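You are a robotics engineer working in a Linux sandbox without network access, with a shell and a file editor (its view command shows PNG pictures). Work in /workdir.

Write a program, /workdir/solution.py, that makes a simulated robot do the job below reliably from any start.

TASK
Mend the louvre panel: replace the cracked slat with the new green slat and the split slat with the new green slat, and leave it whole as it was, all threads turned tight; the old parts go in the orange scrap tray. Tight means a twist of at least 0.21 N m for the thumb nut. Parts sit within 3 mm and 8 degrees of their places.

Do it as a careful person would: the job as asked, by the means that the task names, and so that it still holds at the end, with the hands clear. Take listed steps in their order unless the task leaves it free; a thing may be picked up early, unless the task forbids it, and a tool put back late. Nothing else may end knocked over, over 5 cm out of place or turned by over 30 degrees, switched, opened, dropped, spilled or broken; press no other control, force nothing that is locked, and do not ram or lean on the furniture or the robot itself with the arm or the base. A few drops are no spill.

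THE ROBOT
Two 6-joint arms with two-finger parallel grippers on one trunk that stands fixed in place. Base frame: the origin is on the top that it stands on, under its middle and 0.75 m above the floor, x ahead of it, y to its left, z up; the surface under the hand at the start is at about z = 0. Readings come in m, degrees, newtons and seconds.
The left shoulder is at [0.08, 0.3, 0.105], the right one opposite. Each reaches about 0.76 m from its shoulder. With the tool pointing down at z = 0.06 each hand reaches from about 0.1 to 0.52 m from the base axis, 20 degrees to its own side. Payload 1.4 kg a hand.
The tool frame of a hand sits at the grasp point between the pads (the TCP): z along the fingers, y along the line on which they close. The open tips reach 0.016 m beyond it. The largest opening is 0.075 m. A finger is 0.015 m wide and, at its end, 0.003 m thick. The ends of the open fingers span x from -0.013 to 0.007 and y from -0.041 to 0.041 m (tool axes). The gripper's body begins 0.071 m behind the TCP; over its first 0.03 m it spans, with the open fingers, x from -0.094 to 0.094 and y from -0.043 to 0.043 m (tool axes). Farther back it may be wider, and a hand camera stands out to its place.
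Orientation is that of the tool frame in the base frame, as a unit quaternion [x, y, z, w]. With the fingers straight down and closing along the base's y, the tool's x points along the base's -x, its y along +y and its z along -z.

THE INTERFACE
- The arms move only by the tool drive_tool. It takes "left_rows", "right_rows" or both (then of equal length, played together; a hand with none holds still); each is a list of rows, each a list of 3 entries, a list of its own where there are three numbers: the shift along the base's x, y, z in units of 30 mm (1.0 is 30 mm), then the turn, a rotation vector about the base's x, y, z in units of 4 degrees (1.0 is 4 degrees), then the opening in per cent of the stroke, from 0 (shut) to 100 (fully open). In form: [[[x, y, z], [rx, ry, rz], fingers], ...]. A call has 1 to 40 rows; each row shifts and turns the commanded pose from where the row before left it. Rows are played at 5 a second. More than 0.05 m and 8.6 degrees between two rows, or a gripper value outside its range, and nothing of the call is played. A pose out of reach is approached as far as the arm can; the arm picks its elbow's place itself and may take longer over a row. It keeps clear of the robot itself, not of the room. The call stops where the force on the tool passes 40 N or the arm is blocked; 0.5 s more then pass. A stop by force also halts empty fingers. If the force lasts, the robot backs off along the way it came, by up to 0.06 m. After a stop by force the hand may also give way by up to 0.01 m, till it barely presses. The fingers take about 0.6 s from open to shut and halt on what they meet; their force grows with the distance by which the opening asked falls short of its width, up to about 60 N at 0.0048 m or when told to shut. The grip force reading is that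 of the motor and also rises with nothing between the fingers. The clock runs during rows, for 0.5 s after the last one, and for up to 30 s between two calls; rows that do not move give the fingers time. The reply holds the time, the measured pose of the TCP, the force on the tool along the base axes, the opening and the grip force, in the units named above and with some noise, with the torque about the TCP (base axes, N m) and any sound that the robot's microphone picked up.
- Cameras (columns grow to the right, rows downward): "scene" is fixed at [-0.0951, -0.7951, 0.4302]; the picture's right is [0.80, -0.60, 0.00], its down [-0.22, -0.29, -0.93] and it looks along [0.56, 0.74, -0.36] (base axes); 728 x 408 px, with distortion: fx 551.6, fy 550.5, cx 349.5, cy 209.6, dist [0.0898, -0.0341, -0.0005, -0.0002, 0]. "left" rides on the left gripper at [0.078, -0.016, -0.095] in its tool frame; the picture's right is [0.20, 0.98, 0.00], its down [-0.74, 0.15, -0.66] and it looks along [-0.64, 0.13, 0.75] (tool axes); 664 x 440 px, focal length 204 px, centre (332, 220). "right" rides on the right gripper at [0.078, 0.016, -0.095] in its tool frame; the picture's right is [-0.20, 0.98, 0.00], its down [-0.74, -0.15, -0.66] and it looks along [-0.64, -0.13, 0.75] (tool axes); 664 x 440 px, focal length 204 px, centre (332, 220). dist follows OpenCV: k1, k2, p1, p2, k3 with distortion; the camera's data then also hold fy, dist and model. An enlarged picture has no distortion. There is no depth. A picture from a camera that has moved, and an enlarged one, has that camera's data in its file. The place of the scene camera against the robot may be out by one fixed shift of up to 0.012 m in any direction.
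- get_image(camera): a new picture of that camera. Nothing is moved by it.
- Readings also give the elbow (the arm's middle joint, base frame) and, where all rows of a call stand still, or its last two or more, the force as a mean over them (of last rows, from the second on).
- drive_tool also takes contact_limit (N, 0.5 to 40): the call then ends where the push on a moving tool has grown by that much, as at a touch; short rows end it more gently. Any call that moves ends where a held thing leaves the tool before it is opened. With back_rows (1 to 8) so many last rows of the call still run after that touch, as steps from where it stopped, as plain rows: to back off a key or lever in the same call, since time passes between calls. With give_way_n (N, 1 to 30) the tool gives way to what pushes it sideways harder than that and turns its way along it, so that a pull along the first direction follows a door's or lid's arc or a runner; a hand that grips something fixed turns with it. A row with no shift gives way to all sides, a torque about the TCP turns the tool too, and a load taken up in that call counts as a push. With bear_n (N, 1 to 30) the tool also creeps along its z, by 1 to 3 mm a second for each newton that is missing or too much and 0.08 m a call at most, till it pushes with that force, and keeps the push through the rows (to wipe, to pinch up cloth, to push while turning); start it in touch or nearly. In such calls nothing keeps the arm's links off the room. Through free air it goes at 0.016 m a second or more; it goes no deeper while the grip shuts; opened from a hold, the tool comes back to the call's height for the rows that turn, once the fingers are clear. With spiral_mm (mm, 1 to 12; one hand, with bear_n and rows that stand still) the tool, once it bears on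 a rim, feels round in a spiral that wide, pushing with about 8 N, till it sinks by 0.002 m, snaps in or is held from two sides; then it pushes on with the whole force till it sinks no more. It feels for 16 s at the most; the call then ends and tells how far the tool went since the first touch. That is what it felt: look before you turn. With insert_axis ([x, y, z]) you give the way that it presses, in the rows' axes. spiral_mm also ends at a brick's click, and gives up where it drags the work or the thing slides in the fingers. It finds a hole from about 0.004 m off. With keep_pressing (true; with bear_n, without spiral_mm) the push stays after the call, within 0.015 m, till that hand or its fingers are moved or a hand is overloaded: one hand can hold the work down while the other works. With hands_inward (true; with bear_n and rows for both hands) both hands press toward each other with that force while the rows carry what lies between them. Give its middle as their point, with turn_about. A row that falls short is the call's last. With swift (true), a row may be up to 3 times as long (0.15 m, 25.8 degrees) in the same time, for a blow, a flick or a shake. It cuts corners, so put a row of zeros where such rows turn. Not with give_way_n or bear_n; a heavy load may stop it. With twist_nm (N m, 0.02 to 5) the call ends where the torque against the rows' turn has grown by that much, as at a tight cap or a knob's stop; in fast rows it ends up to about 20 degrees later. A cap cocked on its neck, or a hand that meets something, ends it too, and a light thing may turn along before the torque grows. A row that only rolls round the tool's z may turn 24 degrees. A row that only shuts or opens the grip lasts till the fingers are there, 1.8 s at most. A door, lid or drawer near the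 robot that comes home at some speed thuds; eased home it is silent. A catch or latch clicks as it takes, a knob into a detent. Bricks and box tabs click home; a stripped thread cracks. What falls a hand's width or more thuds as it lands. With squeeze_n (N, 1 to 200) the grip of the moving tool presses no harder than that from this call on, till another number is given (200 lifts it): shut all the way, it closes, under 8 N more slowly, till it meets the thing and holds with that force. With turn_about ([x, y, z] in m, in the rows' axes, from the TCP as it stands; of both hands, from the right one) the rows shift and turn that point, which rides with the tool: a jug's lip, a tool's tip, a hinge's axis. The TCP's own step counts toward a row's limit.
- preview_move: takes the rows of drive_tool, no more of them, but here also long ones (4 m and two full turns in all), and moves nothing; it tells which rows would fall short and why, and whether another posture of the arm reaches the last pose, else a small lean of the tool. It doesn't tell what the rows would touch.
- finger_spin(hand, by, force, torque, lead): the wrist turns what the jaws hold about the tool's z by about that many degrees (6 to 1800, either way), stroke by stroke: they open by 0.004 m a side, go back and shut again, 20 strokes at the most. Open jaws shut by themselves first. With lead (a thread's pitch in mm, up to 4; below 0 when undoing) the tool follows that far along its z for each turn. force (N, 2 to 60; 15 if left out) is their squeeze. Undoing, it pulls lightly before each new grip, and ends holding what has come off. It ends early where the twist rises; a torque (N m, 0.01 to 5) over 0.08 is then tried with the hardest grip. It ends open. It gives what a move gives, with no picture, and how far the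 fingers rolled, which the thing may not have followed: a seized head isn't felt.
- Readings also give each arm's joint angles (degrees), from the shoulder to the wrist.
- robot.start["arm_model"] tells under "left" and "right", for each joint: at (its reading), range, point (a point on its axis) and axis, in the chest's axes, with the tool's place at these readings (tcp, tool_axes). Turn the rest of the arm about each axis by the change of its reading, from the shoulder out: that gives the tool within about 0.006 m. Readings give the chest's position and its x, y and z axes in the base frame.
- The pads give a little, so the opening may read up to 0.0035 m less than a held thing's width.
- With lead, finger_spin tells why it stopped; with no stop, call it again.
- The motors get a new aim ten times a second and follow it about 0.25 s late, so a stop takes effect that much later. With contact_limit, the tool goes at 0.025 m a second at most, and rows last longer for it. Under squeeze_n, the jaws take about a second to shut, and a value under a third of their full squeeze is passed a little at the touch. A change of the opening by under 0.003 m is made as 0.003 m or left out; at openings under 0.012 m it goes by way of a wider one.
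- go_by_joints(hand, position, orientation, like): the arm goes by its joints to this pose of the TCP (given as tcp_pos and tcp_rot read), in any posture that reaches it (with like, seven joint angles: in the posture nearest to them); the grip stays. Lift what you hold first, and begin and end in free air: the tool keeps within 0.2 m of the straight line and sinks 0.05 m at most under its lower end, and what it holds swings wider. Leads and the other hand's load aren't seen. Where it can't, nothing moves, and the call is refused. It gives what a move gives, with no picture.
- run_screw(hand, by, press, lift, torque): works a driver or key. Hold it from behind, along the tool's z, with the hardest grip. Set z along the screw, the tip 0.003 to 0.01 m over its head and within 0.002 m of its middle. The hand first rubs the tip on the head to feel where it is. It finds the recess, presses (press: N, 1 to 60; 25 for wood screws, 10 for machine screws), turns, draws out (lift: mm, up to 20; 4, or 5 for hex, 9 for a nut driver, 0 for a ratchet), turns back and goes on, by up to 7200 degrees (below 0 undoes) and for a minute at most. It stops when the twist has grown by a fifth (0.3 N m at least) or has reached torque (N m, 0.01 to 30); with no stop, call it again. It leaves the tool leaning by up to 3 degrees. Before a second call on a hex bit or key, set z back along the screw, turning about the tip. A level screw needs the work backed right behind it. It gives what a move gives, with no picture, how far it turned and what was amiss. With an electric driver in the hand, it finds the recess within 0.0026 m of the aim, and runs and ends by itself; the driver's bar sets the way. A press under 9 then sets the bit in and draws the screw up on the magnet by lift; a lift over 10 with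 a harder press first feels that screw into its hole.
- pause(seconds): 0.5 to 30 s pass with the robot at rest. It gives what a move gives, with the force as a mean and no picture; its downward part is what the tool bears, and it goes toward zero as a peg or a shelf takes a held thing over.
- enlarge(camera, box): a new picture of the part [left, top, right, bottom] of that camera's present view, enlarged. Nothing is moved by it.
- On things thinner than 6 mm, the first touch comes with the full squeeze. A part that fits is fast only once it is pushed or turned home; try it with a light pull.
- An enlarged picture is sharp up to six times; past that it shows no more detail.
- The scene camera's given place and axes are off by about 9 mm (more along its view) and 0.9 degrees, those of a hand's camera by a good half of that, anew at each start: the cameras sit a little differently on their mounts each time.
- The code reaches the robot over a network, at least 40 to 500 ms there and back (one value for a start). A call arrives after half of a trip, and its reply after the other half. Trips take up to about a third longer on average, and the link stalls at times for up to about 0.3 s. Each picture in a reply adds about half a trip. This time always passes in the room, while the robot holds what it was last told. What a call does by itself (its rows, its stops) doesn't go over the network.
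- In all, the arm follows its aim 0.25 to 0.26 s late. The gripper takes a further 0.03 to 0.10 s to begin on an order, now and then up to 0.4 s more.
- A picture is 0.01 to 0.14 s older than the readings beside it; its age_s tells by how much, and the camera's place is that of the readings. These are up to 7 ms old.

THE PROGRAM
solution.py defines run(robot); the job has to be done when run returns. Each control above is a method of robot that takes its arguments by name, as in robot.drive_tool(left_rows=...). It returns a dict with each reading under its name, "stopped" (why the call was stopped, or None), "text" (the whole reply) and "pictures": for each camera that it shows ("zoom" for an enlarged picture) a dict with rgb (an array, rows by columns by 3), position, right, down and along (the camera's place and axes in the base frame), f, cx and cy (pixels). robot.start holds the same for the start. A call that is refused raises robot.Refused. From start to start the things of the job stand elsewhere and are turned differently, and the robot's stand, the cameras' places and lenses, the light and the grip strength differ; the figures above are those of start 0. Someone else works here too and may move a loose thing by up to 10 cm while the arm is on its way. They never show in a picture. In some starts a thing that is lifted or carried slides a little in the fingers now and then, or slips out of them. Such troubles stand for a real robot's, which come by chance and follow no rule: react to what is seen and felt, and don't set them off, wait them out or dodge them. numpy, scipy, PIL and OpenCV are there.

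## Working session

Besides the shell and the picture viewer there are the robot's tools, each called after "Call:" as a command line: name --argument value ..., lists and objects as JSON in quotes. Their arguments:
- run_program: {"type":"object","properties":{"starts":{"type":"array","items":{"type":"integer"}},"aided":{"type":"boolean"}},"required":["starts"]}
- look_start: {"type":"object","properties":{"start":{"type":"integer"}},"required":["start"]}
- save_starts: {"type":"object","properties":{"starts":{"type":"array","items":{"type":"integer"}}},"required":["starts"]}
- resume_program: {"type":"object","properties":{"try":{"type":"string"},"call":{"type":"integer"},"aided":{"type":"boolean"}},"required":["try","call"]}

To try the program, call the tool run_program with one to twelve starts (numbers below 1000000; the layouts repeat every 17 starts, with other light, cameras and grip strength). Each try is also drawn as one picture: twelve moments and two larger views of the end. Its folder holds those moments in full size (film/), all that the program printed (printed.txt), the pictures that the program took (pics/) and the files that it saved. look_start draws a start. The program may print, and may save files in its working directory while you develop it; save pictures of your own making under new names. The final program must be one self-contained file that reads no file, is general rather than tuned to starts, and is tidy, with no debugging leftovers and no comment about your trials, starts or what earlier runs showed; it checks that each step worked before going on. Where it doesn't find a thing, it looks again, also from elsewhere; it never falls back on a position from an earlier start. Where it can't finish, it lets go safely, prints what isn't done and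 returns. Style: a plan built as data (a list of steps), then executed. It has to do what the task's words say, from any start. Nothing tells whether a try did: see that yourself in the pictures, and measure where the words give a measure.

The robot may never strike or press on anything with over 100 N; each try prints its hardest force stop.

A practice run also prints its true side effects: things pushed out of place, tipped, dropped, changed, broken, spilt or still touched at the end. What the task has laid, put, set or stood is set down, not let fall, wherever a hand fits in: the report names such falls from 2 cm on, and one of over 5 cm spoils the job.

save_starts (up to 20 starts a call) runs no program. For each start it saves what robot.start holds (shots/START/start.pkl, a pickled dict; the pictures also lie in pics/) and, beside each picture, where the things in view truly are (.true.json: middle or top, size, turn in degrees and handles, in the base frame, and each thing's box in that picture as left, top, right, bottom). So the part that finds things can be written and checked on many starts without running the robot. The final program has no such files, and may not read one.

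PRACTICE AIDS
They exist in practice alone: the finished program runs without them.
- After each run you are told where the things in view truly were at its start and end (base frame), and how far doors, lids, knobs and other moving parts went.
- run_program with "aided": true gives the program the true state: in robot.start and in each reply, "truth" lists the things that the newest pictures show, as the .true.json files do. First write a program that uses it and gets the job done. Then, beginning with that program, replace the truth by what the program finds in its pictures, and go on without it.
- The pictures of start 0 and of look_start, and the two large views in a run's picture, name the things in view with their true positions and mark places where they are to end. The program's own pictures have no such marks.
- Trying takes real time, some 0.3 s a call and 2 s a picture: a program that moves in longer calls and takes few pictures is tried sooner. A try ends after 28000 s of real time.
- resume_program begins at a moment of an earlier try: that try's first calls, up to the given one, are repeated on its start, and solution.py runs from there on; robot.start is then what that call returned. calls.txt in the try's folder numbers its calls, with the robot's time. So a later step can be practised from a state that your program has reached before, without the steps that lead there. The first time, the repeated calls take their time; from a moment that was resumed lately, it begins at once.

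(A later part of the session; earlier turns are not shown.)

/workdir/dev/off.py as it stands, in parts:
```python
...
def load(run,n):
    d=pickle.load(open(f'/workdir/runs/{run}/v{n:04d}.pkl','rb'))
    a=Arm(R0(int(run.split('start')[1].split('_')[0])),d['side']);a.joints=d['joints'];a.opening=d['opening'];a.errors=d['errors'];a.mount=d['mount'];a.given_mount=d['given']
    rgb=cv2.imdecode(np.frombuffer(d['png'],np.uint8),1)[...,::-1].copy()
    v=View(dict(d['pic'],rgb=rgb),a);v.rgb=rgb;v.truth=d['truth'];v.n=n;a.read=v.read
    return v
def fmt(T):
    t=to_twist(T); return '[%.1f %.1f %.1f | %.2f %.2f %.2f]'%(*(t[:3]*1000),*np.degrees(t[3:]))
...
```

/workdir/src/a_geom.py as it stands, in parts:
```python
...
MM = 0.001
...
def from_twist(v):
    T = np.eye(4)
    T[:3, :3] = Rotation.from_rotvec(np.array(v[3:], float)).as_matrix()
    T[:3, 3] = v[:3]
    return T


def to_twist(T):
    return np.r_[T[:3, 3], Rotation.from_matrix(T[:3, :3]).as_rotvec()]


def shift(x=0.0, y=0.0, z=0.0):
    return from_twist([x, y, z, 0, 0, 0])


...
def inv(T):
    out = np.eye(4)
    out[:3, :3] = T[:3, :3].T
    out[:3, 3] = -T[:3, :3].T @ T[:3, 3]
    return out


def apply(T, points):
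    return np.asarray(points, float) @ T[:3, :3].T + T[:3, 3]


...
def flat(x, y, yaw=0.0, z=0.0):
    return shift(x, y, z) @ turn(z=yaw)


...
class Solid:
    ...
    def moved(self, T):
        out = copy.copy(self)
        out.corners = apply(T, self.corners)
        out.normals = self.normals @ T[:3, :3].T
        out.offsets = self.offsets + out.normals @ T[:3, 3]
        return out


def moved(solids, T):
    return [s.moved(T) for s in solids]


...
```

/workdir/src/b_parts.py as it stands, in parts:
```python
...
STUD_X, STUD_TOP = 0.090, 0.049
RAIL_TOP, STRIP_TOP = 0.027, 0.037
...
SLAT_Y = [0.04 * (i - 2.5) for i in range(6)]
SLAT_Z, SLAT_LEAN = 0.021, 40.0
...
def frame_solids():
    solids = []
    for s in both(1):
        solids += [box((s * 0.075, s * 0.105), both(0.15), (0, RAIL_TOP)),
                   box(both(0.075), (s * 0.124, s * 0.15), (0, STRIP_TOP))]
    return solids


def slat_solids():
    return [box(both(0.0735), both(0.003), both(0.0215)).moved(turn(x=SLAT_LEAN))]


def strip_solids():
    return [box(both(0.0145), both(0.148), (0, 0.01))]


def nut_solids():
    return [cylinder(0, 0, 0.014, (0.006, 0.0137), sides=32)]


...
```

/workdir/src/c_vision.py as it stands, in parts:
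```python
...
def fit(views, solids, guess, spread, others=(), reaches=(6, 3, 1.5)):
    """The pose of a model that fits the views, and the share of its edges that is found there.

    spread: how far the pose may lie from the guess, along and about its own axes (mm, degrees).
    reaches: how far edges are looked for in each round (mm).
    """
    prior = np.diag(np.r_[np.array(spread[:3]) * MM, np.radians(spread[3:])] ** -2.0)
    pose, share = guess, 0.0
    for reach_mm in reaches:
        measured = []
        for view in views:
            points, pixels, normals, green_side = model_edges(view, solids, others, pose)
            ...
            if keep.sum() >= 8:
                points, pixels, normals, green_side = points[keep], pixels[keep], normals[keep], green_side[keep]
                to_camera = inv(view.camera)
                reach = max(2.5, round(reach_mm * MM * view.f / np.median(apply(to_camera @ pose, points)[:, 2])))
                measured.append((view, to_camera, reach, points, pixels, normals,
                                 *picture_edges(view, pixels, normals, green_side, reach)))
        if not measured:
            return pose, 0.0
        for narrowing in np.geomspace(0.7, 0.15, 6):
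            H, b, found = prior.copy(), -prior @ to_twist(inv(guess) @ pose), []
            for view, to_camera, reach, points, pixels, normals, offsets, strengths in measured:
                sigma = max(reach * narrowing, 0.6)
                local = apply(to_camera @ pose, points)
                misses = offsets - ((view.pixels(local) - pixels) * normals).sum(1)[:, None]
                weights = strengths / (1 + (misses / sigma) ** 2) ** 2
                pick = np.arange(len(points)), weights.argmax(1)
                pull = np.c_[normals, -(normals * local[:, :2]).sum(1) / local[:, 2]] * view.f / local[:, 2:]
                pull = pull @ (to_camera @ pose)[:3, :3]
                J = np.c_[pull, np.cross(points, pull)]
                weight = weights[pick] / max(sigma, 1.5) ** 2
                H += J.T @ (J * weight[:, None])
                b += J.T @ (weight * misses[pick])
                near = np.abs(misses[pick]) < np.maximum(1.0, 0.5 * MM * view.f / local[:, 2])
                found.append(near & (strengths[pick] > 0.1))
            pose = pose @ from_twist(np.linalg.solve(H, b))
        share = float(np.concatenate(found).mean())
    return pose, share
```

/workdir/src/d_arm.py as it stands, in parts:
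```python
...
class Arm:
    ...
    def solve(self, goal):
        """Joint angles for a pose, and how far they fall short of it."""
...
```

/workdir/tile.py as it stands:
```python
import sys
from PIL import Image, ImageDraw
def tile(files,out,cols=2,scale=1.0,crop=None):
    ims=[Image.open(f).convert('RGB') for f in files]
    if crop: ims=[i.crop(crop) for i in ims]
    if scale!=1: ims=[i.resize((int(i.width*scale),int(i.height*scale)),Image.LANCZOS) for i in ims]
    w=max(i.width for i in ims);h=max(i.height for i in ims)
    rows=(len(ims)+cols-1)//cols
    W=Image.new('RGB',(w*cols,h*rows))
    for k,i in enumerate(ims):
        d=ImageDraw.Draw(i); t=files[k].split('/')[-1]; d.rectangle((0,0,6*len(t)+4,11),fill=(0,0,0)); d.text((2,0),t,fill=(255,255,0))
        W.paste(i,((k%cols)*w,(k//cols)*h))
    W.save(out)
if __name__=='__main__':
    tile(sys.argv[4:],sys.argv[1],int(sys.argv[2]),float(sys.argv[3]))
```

```bash
cd /workdir && R=runs/009_start5; cut -c1-230 $R/printed.txt | head -50; ls $R/*.jpg; python3 tile.py tmp/a.png 2 0.6 $(ls $R/*.jpg | head -4)
```

```text
   fit [163] 12 [311.7 -183.9 -0.2 | 0.11 0.18 -10.68] moved [-9.7 -9.5 -0.2 | 0.10 0.19 -0.22] 0.50
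   fit [165] 12 [309.0 -182.0 0.3 | -0.48 0.45 -10.44] moved [-3.0 1.4 0.3 | -0.52 0.40 0.24] 0.52
   #168 drive_tool stopped in row 6 (right hand): the force on the tool changed by as much as was asked; the commanded pose now lies on the row's line, as far along as the tool got
down True #168 t=309.2 tool [-90.2 -12.0 53.0 | 0.10 0.18 90.23] open 38.1 grip 0.1 F [0.  0.  0.2] T [0.01, 0.02, 0.0] stopped in row 6 (right hand): the force on the tool changed by as much as was asked; the commanded pose now l
at #175 t=316.1 tool [-90.0 -12.4 50.4 | -0.09 -0.49 89.91] open 37.8 grip 0.0 F [-4.5  3.3 26.1] T [-0.09, -0.56, 0.04] None
shut #178 t=317.8 tool [-74.3 -11.4 51.1 | -3.34 -3.16 90.13] open 0.0 grip 39.5 F [-1.38  0.14 23.93] T [0.04, -0.08, -0.04] None
lift False #179 t=320.4 tool [-76.2 -10.6 51.6 | -2.50 -2.44 90.42] open 0.0 grip 38.7 F [ 3.  -0.8 17. ] T [-0.04, -0.15, 0.01] None
[([0.251, -0.167, 0.033], -100.0, 4), ([0.429, -0.198, 0.038], -100.0, 10)] [([0.345, -0.184, 0.025], -100.0, 0)]
lift False #181 t=324.1 tool [-119.6 -15.2 51.6 | 6.19 7.07 89.66] open 0.0 grip 39.5 F [-0.6 -0.2 -0.3] T [0.03, 0.01, 0.05] None
[([0.251, -0.167, 0.032], -100.0, 0), ([0.429, -0.198, 0.038], -100.0, 10)] [([0.345, -0.184, 0.025], -100.0, 0)]
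over #191 t=337.9 tool [300.3 -450.3 28.0 | 0.02 -0.28 0.08] open 0.0 grip 39.2 F [ 0.  -0.4  0.1] T [-0.03, 0.03, -0.02] None
   #192 drive_tool stopped in row 14 (right hand): the force on the tool changed by as much as was asked; the commanded pose now lies on the row's line, as far along as the tool got
down True #192 t=341.4 tool [301.0 -449.5 17.3 | 0.14 -0.05 0.08] open 0.0 grip 39.9 F [0.2 0.1 0.2] T [0.0, 0.01, 0.0] stopped in row 14 (right hand): the force on the tool changed by as much as was asked; the commanded pose now 
[([0.251, -0.167, 0.032], -100.0, 0), ([0.429, -0.198, 0.038], -100.0, 10)]
   fit [199] 11 [310.0 -182.9 0.9 | -1.01 0.20 -10.30] moved [1.1 -0.7 0.6 | -0.51 -0.30 0.13] 0.49
   #204 drive_tool stopped in row 6 (right hand): the force on the tool changed by as much as was asked; the commanded pose now lies on the row's line, as far along as the tool got
down True #204 t=355.5 tool [89.6 -11.8 54.5 | 0.04 0.12 90.02] open 38.1 grip 0.1 F [-1.6 -0.5 -0.2] T [-0.01, 0.01, 0.03] stopped in row 6 (right hand): the force on the tool changed by as much as was asked; the commanded pose n
at #211 t=362.4 tool [90.7 -11.8 51.1 | -0.44 -0.31 90.10] open 37.8 grip 0.1 F [-1.3  0.8 13.5] T [0.08, -0.28, 0.02] None
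shut #214 t=364.4 tool [105.5 -10.7 51.5 | -2.88 -3.19 89.89] open 0.0 grip 39.5 F [-0.11  0.42 11.15] T [0.05, -0.04, -0.06] None
lift False #215 t=367.0 tool [102.6 -10.1 51.7 | -1.81 -2.19 90.52] open 0.0 grip 39.3 F [2.9 0.8 8.9] T [-0.02, -0.05, -0.02] None
[([0.251, -0.167, 0.032], -100.0, 0), ([0.428, -0.198, 0.034], -100.0, 4)] [([0.345, -0.184, 0.025], -100.0, 0)]
lift False #217 t=370.8 tool [59.2 -17.1 50.1 | 5.93 7.90 89.59] open 0.0 grip 38.6 F [ 0.2 -1.  -1. ] T [-0.04, -0.02, 0.01] None
[([0.251, -0.167, 0.032], -100.0, 0), ([0.428, -0.198, 0.032], -100.0, 0)] [([0.345, -0.184, 0.025], -100.0, 0)]
over #226 t=382.4 tool [301.5 -395.8 28.7 | 0.01 -0.37 0.27] open 0.0 grip 39.5 F [-0.5 -0.3  0.4] T [0.03, -0.01, 0.0] None
   #227 drive_tool stopped in row 16 (right hand): the force on the tool changed by as much as was asked; the commanded pose now lies on the row's line, as far along as the tool got
down True #227 t=386.1 tool [299.2 -395.0 17.1 | 0.01 0.08 0.16] open 0.0 grip 39.3 F [-1.2  0.4  1. ] T [-0.06, -0.01, -0.01] stopped in row 16 (right hand): the force on the tool changed by as much as was asked; the commanded po
[([0.251, -0.167, 0.032], -100.0, 0), ([0.428, -0.198, 0.032], -100.0, 0)]
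call 231 389.4
STATE ([-0.0003619341540741307, -0.007128544007687685, 0.008890585674387209, -0.0009894477401597437, 0.035039247646842984, -0.011967093681444444, -0.0026709880622975317, 0.0041096342317502935, -0.0006697193504781423, 0.00151606219
   fit [234] 10 [318.4 -184.3 -0.4 | -0.40 -0.11 -10.59] moved [8.5 0.2 -1.3 | 0.64 -0.26 -0.29] 0.66
   fit [239] 10 [310.8 -183.6 3.3 | -1.26 0.19 -10.21] moved [0.9 -0.6 2.4 | -0.24 -0.04 0.10] 0.35
   fit [244] 10 [315.6 -185.2 -0.3 | -0.55 -0.26 -10.41] moved [5.9 -1.2 -1.2 | 0.50 -0.42 -0.11] 0.64
   fit [249] 10 [311.4 -182.6 -0.3 | 0.03 -0.50 -10.85] moved [1.3 0.5 -1.2 | 1.11 -0.60 -0.55] 0.50
   fit [254] 10 [311.6 -179.9 1.4 | 0.31 -0.53 -10.84] moved [1.0 3.2 0.5 | 1.38 -0.61 -0.54] 0.44
   fit [258] 10 [309.1 -182.7 -0.3 | -0.34 0.02 -10.31] moved [-0.9 0.0 -1.3 | 0.69 -0.12 -0.01] 0.61
call 260 412.5
STATE ([-0.0003619341540741307, -0.007128544007687685, 0.008890585674387209, -0.0009894477401597437, 0.035039247646842984, -0.011967093681444444, -0.0026709880622975317, 0.0041096342317502935, -0.0006697193504781423, 0.00151606219
runs/009_start5/f0163_001.jpg
runs/009_start5/f0165_002.jpg
runs/009_start5/f0199_003.jpg
runs/009_start5/f0234_004.jpg
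runs/009_start5/f0239_005.jpg
runs/009_start5/f0244_006.jpg
runs/009_start5/f0249_007.jpg
runs/009_start5/f0254_008.jpg
runs/009_start5/f0258_009.jpg
```

View /workdir/tmp/a.png

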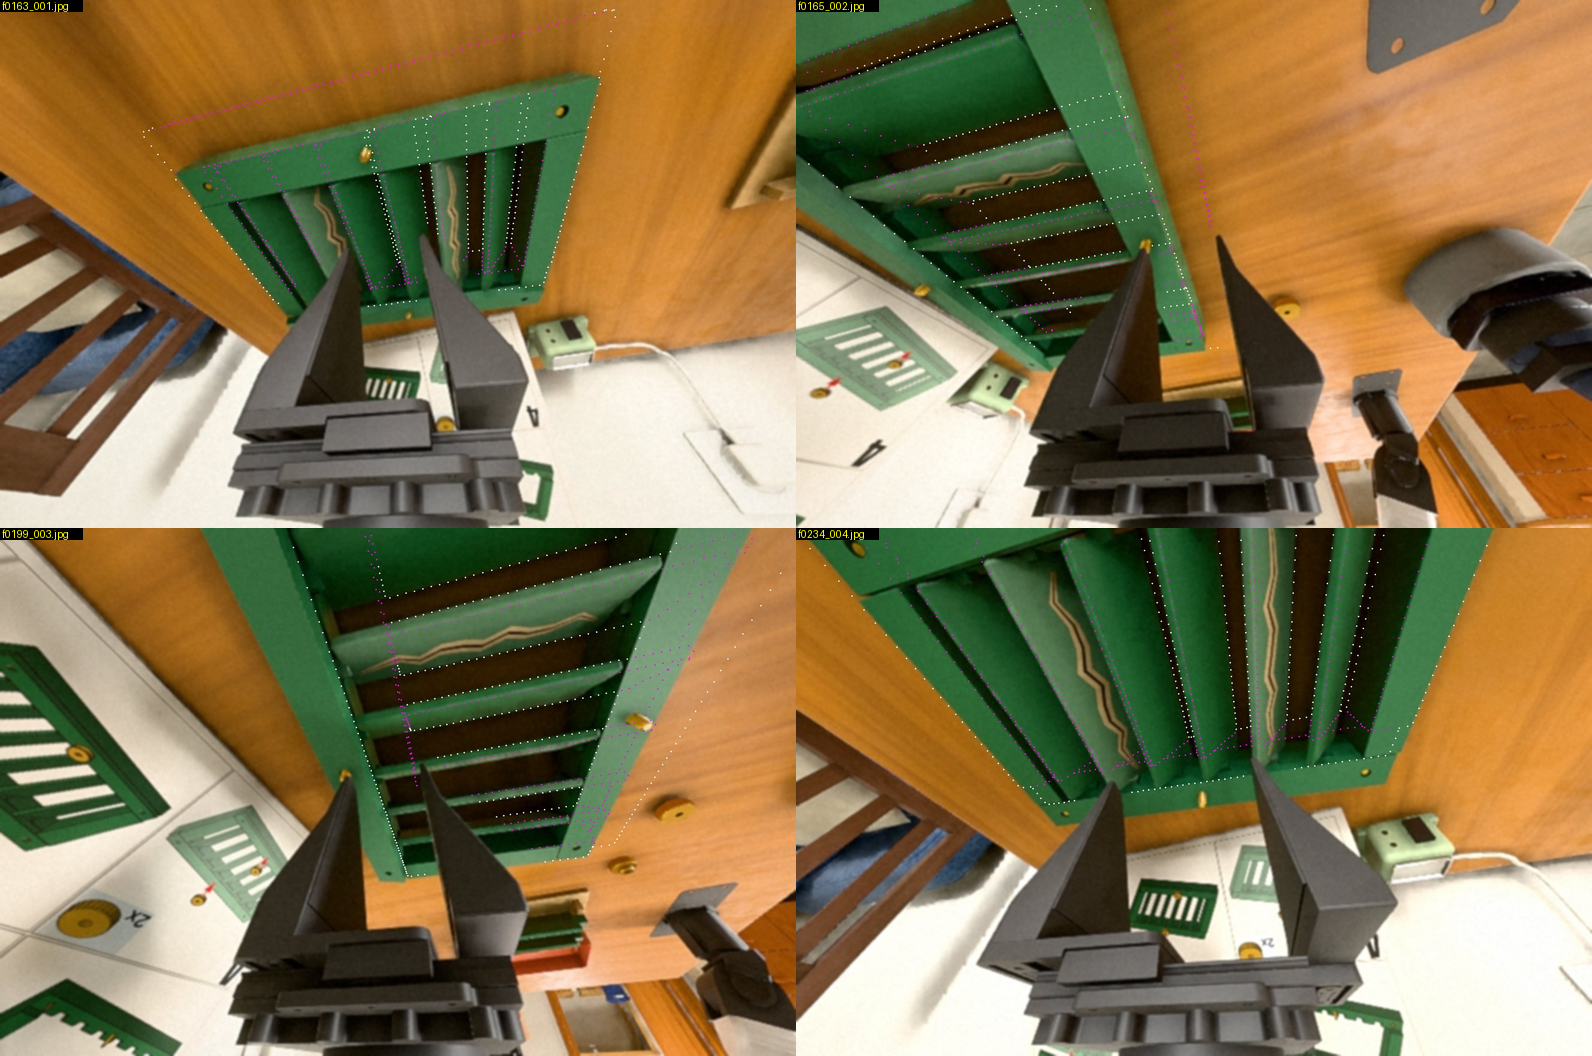

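```bash
cd /workdir && python3 - <<'EOF'
exec(open('/workdir/dev/off.py').read())
for run,n in (('008_start5',158),('009_start5',163),('009_start5',165)):
    v=load(run,n)
    print(n,[(t['name'],t['centre'],t['yaw'],t['tilt']) for t in v.truth if 'centre' in t and ('nut' in t['name'] or 'frame' in t['name'])])
EOF
sed -n 156,166p runs/009_start5/calls.txt
```

```text
158 [('green louvre frame', [0.334, -0.176, 0.025], -100.0, 0), ('thumb nut', [0.169, -0.019, 0.007], -20.0, 0), ('thumb nut', [0.168, 0.042, 0.007], -13.0, 0)]
163 [('green louvre frame', [0.345, -0.184, 0.025], -100.0, 0), ('thumb nut', [0.169, -0.019, 0.007], -17.0, 0), ('thumb nut', [0.196, 0.079, 0.007], -54.0, 180)]
165 [('green louvre frame', [0.345, -0.184, 0.025], -100.0, 0), ('thumb nut', [0.169, -0.019, 0.007], -17.0, 0), ('thumb nut', [0.196, 0.079, 0.007], -54.0, 180)]
156 293.4 s get_image
157 294.6 s drive_tool
158 294.7 s get_image
159 294.8 s enlarge
160 296.5 s drive_tool
161 297.8 s drive_tool
162 301.0 s drive_tool
163 301.1 s get_image
164 305.0 s drive_tool
165 305.1 s get_image
166 306.4 s drive_tool
```

```bash
cd /workdir && python3 - <<'EOF'
s=open('src/c_vision.py').read()
old=s[s.index("        for narrowing in np.geomspace"):]
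new='''        for narrowing in np.geomspace(0.7, 0.15, 6):
            H, b = prior.copy(), -prior @ to_twist(inv(guess) @ pose)
            expected, found = prior.copy(), prior.copy()
            for view, to_camera, reach, points, pixels, normals, offsets, strengths in measured:
                sigma = max(reach * narrowing, 0.6)
                local = apply(to_camera @ pose, points)
                misses = offsets - ((view.pixels(local) - pixels) * normals).sum(1)[:, None]
                weights = strengths / (1 + (misses / sigma) ** 2) ** 2
                pick = np.arange(len(points)), weights.argmax(1)
                pull = np.c_[normals, -(normals * local[:, :2]).sum(1) / local[:, 2]] * view.f / local[:, 2:]
                pull = pull @ (to_camera @ pose)[:3, :3]
                J = np.c_[pull, np.cross(points, pull)]
                weight = weights[pick] / max(sigma, 1.5) ** 2
                H += J.T @ (J * weight[:, None])
                b += J.T @ (weight * misses[pick])
                near = np.abs(misses[pick]) < np.maximum(1.0, 0.5 * MM * view.f / local[:, 2])
                near &= strengths[pick] > 0.1
                expected += J.T @ J
                found += J[near].T @ J[near]
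            pose = pose @ from_twist(np.linalg.solve(H, b))
        share = float(np.linalg.eigvals(np.linalg.solve(expected, found)).real.min())
    return pose, share

'''
s=s.replace(old,new)
s=s.replace('''    """The pose of a model that fits the views, and the share of its edges that is found there.
''','''    """The pose of a model that fits the views, and the share of its edges that is found there.

    The share is that of the worst supported direction of motion, so it is low for a half match.''')
open('src/c_vision.py','w').write(s)
EOF
cat >> dev/off.py <<'EOF'
def whole(nuts=(-1,1),strips=(-1,1),slats=range(6)):
    S=frame_solids()
    for i in slats: S+=moved(slat_solids(),shift(0,SLAT_Y[i],SLAT_Z))
    for s in strips: S+=moved(strip_solids(),shift(s*STUD_X,0,RAIL_TOP))
    for s in nuts: S+=moved(nut_solids(),shift(s*STUD_X,0,STRIP_TOP))
    return S
EOF
python3 - <<'EOF'
exec(open('/workdir/dev/off.py').read())
import time
for n in (12,14,16,18,20,22,24,27,31,37,56):
    v=load('006_start5',n); t=time.time(); F,q=fit([v],whole(),flat(.3245,-.174,-10.2),(5,5,5,2,2,2)); print(n,fmt(F),'%.2f'%q,'%.2fs'%(time.time()-t))
for n in (163,165,199,234,239,244,249,254,258):
    v=load('009_start5',n); F,q=fit([v],whole(()),flat(.310,-.183,-10.4),(5,5,5,2,2,2)); G,p=fit([v],whole(()),flat(.339,-.189,-11),(5,5,5,2,2,2)); print(n,fmt(F),'%.2f'%q,fmt(G),'%.2f'%p)
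EOF
```

```text
12 [326.7 -173.4 0.3 | -0.01 0.07 -10.55] 0.83 0.06s
14 [324.6 -173.1 1.0 | 0.04 -0.03 -10.56] 0.63 0.05s
16 [324.4 -175.3 0.9 | -0.26 -0.24 -10.31] 0.71 0.05s
18 [324.1 -174.2 0.3 | -0.28 0.06 -10.71] 0.66 0.05s
20 [324.0 -172.1 0.5 | 0.09 0.25 -10.25] 0.57 0.05s
22 [324.4 -175.7 -2.0 | -0.73 0.08 -10.04] 0.73 0.06s
24 [324.2 -172.5 -0.2 | 0.30 0.16 -10.04] 0.74 0.05s
27 [324.6 -174.4 0.6 | 0.02 0.08 -10.40] 0.66 0.06s
31 [324.0 -173.7 0.7 | 0.07 -0.05 -10.21] 0.65 0.06s
37 [324.3 -174.6 1.0 | 0.08 0.01 -10.36] 0.64 0.06s
56 [324.3 -175.0 1.4 | 0.21 0.38 -9.97] 0.53 0.06s
163 [310.3 -183.7 -0.2 | 0.12 0.07 -10.77] 0.12 [340.2 -189.3 -0.2 | 0.18 0.14 -10.69] 0.66
165 [308.8 -182.0 0.4 | -0.48 0.49 -10.41] 0.20 [340.7 -188.2 1.4 | -0.61 -0.87 -10.82] 0.28
199 [310.3 -182.9 0.7 | -1.07 -0.33 -10.41] 0.10 [341.2 -188.6 1.4 | -0.69 0.13 -9.98] 0.52
234 [311.1 -182.9 -0.6 | -0.40 -0.23 -10.63] 0.45 [339.4 -188.2 -0.6 | -0.30 -0.23 -10.61] 0.67
239 [310.7 -182.9 -0.4 | 0.25 -0.64 -10.85] 0.12 [339.9 -188.3 0.1 | 0.18 -0.43 -10.51] 0.67
244 [312.1 -184.5 -0.4 | -0.53 -0.34 -10.41] 0.22 [340.7 -189.7 -0.2 | -0.46 -0.31 -10.50] 0.73
249 [311.6 -182.8 -0.5 | -0.17 -0.68 -10.87] 0.22 [340.8 -188.2 -0.4 | 0.03 -0.38 -10.67] 0.50
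254 [311.3 -180.3 0.7 | 0.07 -0.36 -10.59] 0.13 [339.2 -187.9 0.4 | 0.36 -0.21 -10.73] 0.71
258 [309.6 -182.9 -0.4 | -0.26 -0.67 -10.27] 0.31 [339.9 -188.5 -0.1 | -0.20 -0.08 -10.55] 0.60
```

```bash
cd /workdir && python3 - <<'EOF'
import json,glob
for i in range(17):
    f=f'/workdir/shots/{i}/pics/'
    T={}
    for g in glob.glob(f+'*.true.json'):
        d=json.load(open(g))
        d=d if isinstance(d,list) else d.get('things',d)
        for t in d:
            if 'centre' in t: T[t['name']]=(t['centre'],t['yaw'],t.get('size'))
    print(i,*[(k[:12],T[k][0][:2],T[k][1]) for k in T if any(s in k for s in('frame','rest','tray'))])
print({k:v[2] for k,v in T.items()})
EOF
python3 - <<'EOF'
import pickle
s=pickle.load(open('/workdir/shots/0/start.pkl','rb'))
print(s['arm_model']['right']); print(s.keys())
EOF
```

```text
0 ('green louvre', [0.359, -0.162], -83.0) ('orange scrap', [0.326, 0.365], -92.0) ('slat rest', [0.326, 0.18], -104.0)
1 ('green louvre', [0.373, -0.184], -91.0) ('orange scrap', [0.329, 0.368], -88.0) ('slat rest', [0.337, 0.174], -77.0)
2 ('green louvre', [0.352, -0.173], -88.0) ('orange scrap', [0.334, 0.365], -90.0) ('slat rest', [0.325, 0.188], -80.0)
3 ('green louvre', [0.358, -0.164], -92.0) ('orange scrap', [0.32, 0.37], -90.0) ('slat rest', [0.32, 0.207], -94.0)
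4 ('green louvre', [0.349, -0.173], -91.0) ('orange scrap', [0.328, 0.368], -89.0) ('slat rest', [0.339, 0.177], -92.0)
5 ('green louvre', [0.33, -0.169], -99.0) ('orange scrap', [0.333, 0.362], -88.0) ('slat rest', [0.33, 0.194], -91.0)
6 ('green louvre', [0.338, -0.181], -96.0) ('orange scrap', [0.313, 0.358], -91.0) ('slat rest', [0.34, 0.182], -80.0)
7 ('green louvre', [0.338, -0.171], -102.0) ('orange scrap', [0.332, 0.37], -90.0) ('slat rest', [0.328, 0.212], -89.0)
8 ('green louvre', [0.337, -0.188], -92.0) ('orange scrap', [0.32, 0.37], -90.0) ('slat rest', [0.336, 0.201], -88.0)
9 ('green louvre', [0.359, -0.177], -80.0) ('orange scrap', [0.322, 0.362], -86.0) ('slat rest', [0.321, 0.183], -85.0)
10 ('green louvre', [0.295, -0.168], -104.0) ('orange scrap', [0.27, 0.37], -90.0)
11 ('green louvre', [0.357, -0.17], -97.0) ('orange scrap', [0.323, 0.36], -86.0) ('slat rest', [0.344, 0.177], -93.0)
12 ('green louvre', [0.328, -0.19], -92.0) ('orange scrap', [0.32, 0.37], -90.0) ('slat rest', [0.316, 0.194], -97.0)
13 ('green louvre', [0.306, -0.168], -103.0) ('orange scrap', [0.27, 0.37], -90.0)
14 ('green louvre', [0.362, -0.183], -84.0) ('orange scrap', [0.32, 0.37], -90.0) ('slat rest', [0.327, 0.181], -78.0)
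15 ('green louvre', [0.361, -0.185], -96.0) ('orange scrap', [0.311, 0.365], -93.0) ('slat rest', [0.343, 0.191], -85.0)
16 ('green louvre', [0.339, -0.185], -95.0) ('orange scrap', [0.331, 0.352], -90.0) ('slat rest', [0.312, 0.169], -91.0)
{'green louvre frame': [0.3, 0.221, 0.049], 'green slat': [0.033, 0.172, 0.038], 'cover strip': [0.296, 0.029, 0.01], 'thumb nut': [0.028, 0.028, 0.014], 'cracked slat': [0.033, 0.172, 0.038], 'split slat': [0.033, 0.172, 0.038], 'orange scrap tray': [0.15, 0.23, 0.03], 'slat rest': [0.13, 0.2, 0.024]}
{'at': [0.45, 26.45, 0.0, 73.43, 81.87, 89.77, 0.35], 'range': [[-148.0, 173.0], [-88.0, 118.0], [0.0, 0.0], [2.0, 175.0], [-88.0, 88.0], [2.0, 178.0], [-118.0, 118.0]], 'point': [[0.06, -0.3, -0.0409], [0.08, -0.2998, 0.0], [0.08, -0.2998, 0.0], [0.1976, -0.2989, 0.2364], [0.4492, -0.2969, 0.2535], [0.4865, -0.2967, 0.1783], [0.4459, -0.2969, 0.1442]], 'axis': [[0.0, 0.0, 1.0], [-0.0078, 1.0, 0.0], [0.0, 0.0, 0.0], [-0.0078, 1.0, 0.0], [-0.0078, 1.0, 0.0], [-0.9995, -0.0078, 0.0307], [-0.0307, 0.0038, -0.9995]], 'slides': [False, False, False, False, False, False, False], 'tcp': [0.3979, -0.2964, 0.0146], 'tool_axes': [[-0.9995, -0.0016, 0.0307], [-0.0015, 1.0, 0.0038], [-0.0307, 0.0038, -0.9995]]}
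dict_keys(['stopped', 'text', 'clock', 'left_tcp_pos', 'left_tcp_rot', 'left_ft_force', 'left_torque', 'left_opening', 'left_grasp_force', 'left_joint angles', 'left_elbow', 'right_tcp_pos', 'right_tcp_rot', 'right_ft_force', 'right_torque', 'right_opening', 'right_grasp_force', 'right_joint angles', 'right_elbow', 'chest position', 'chest axes', 'pictures', 'arm_model'])
```

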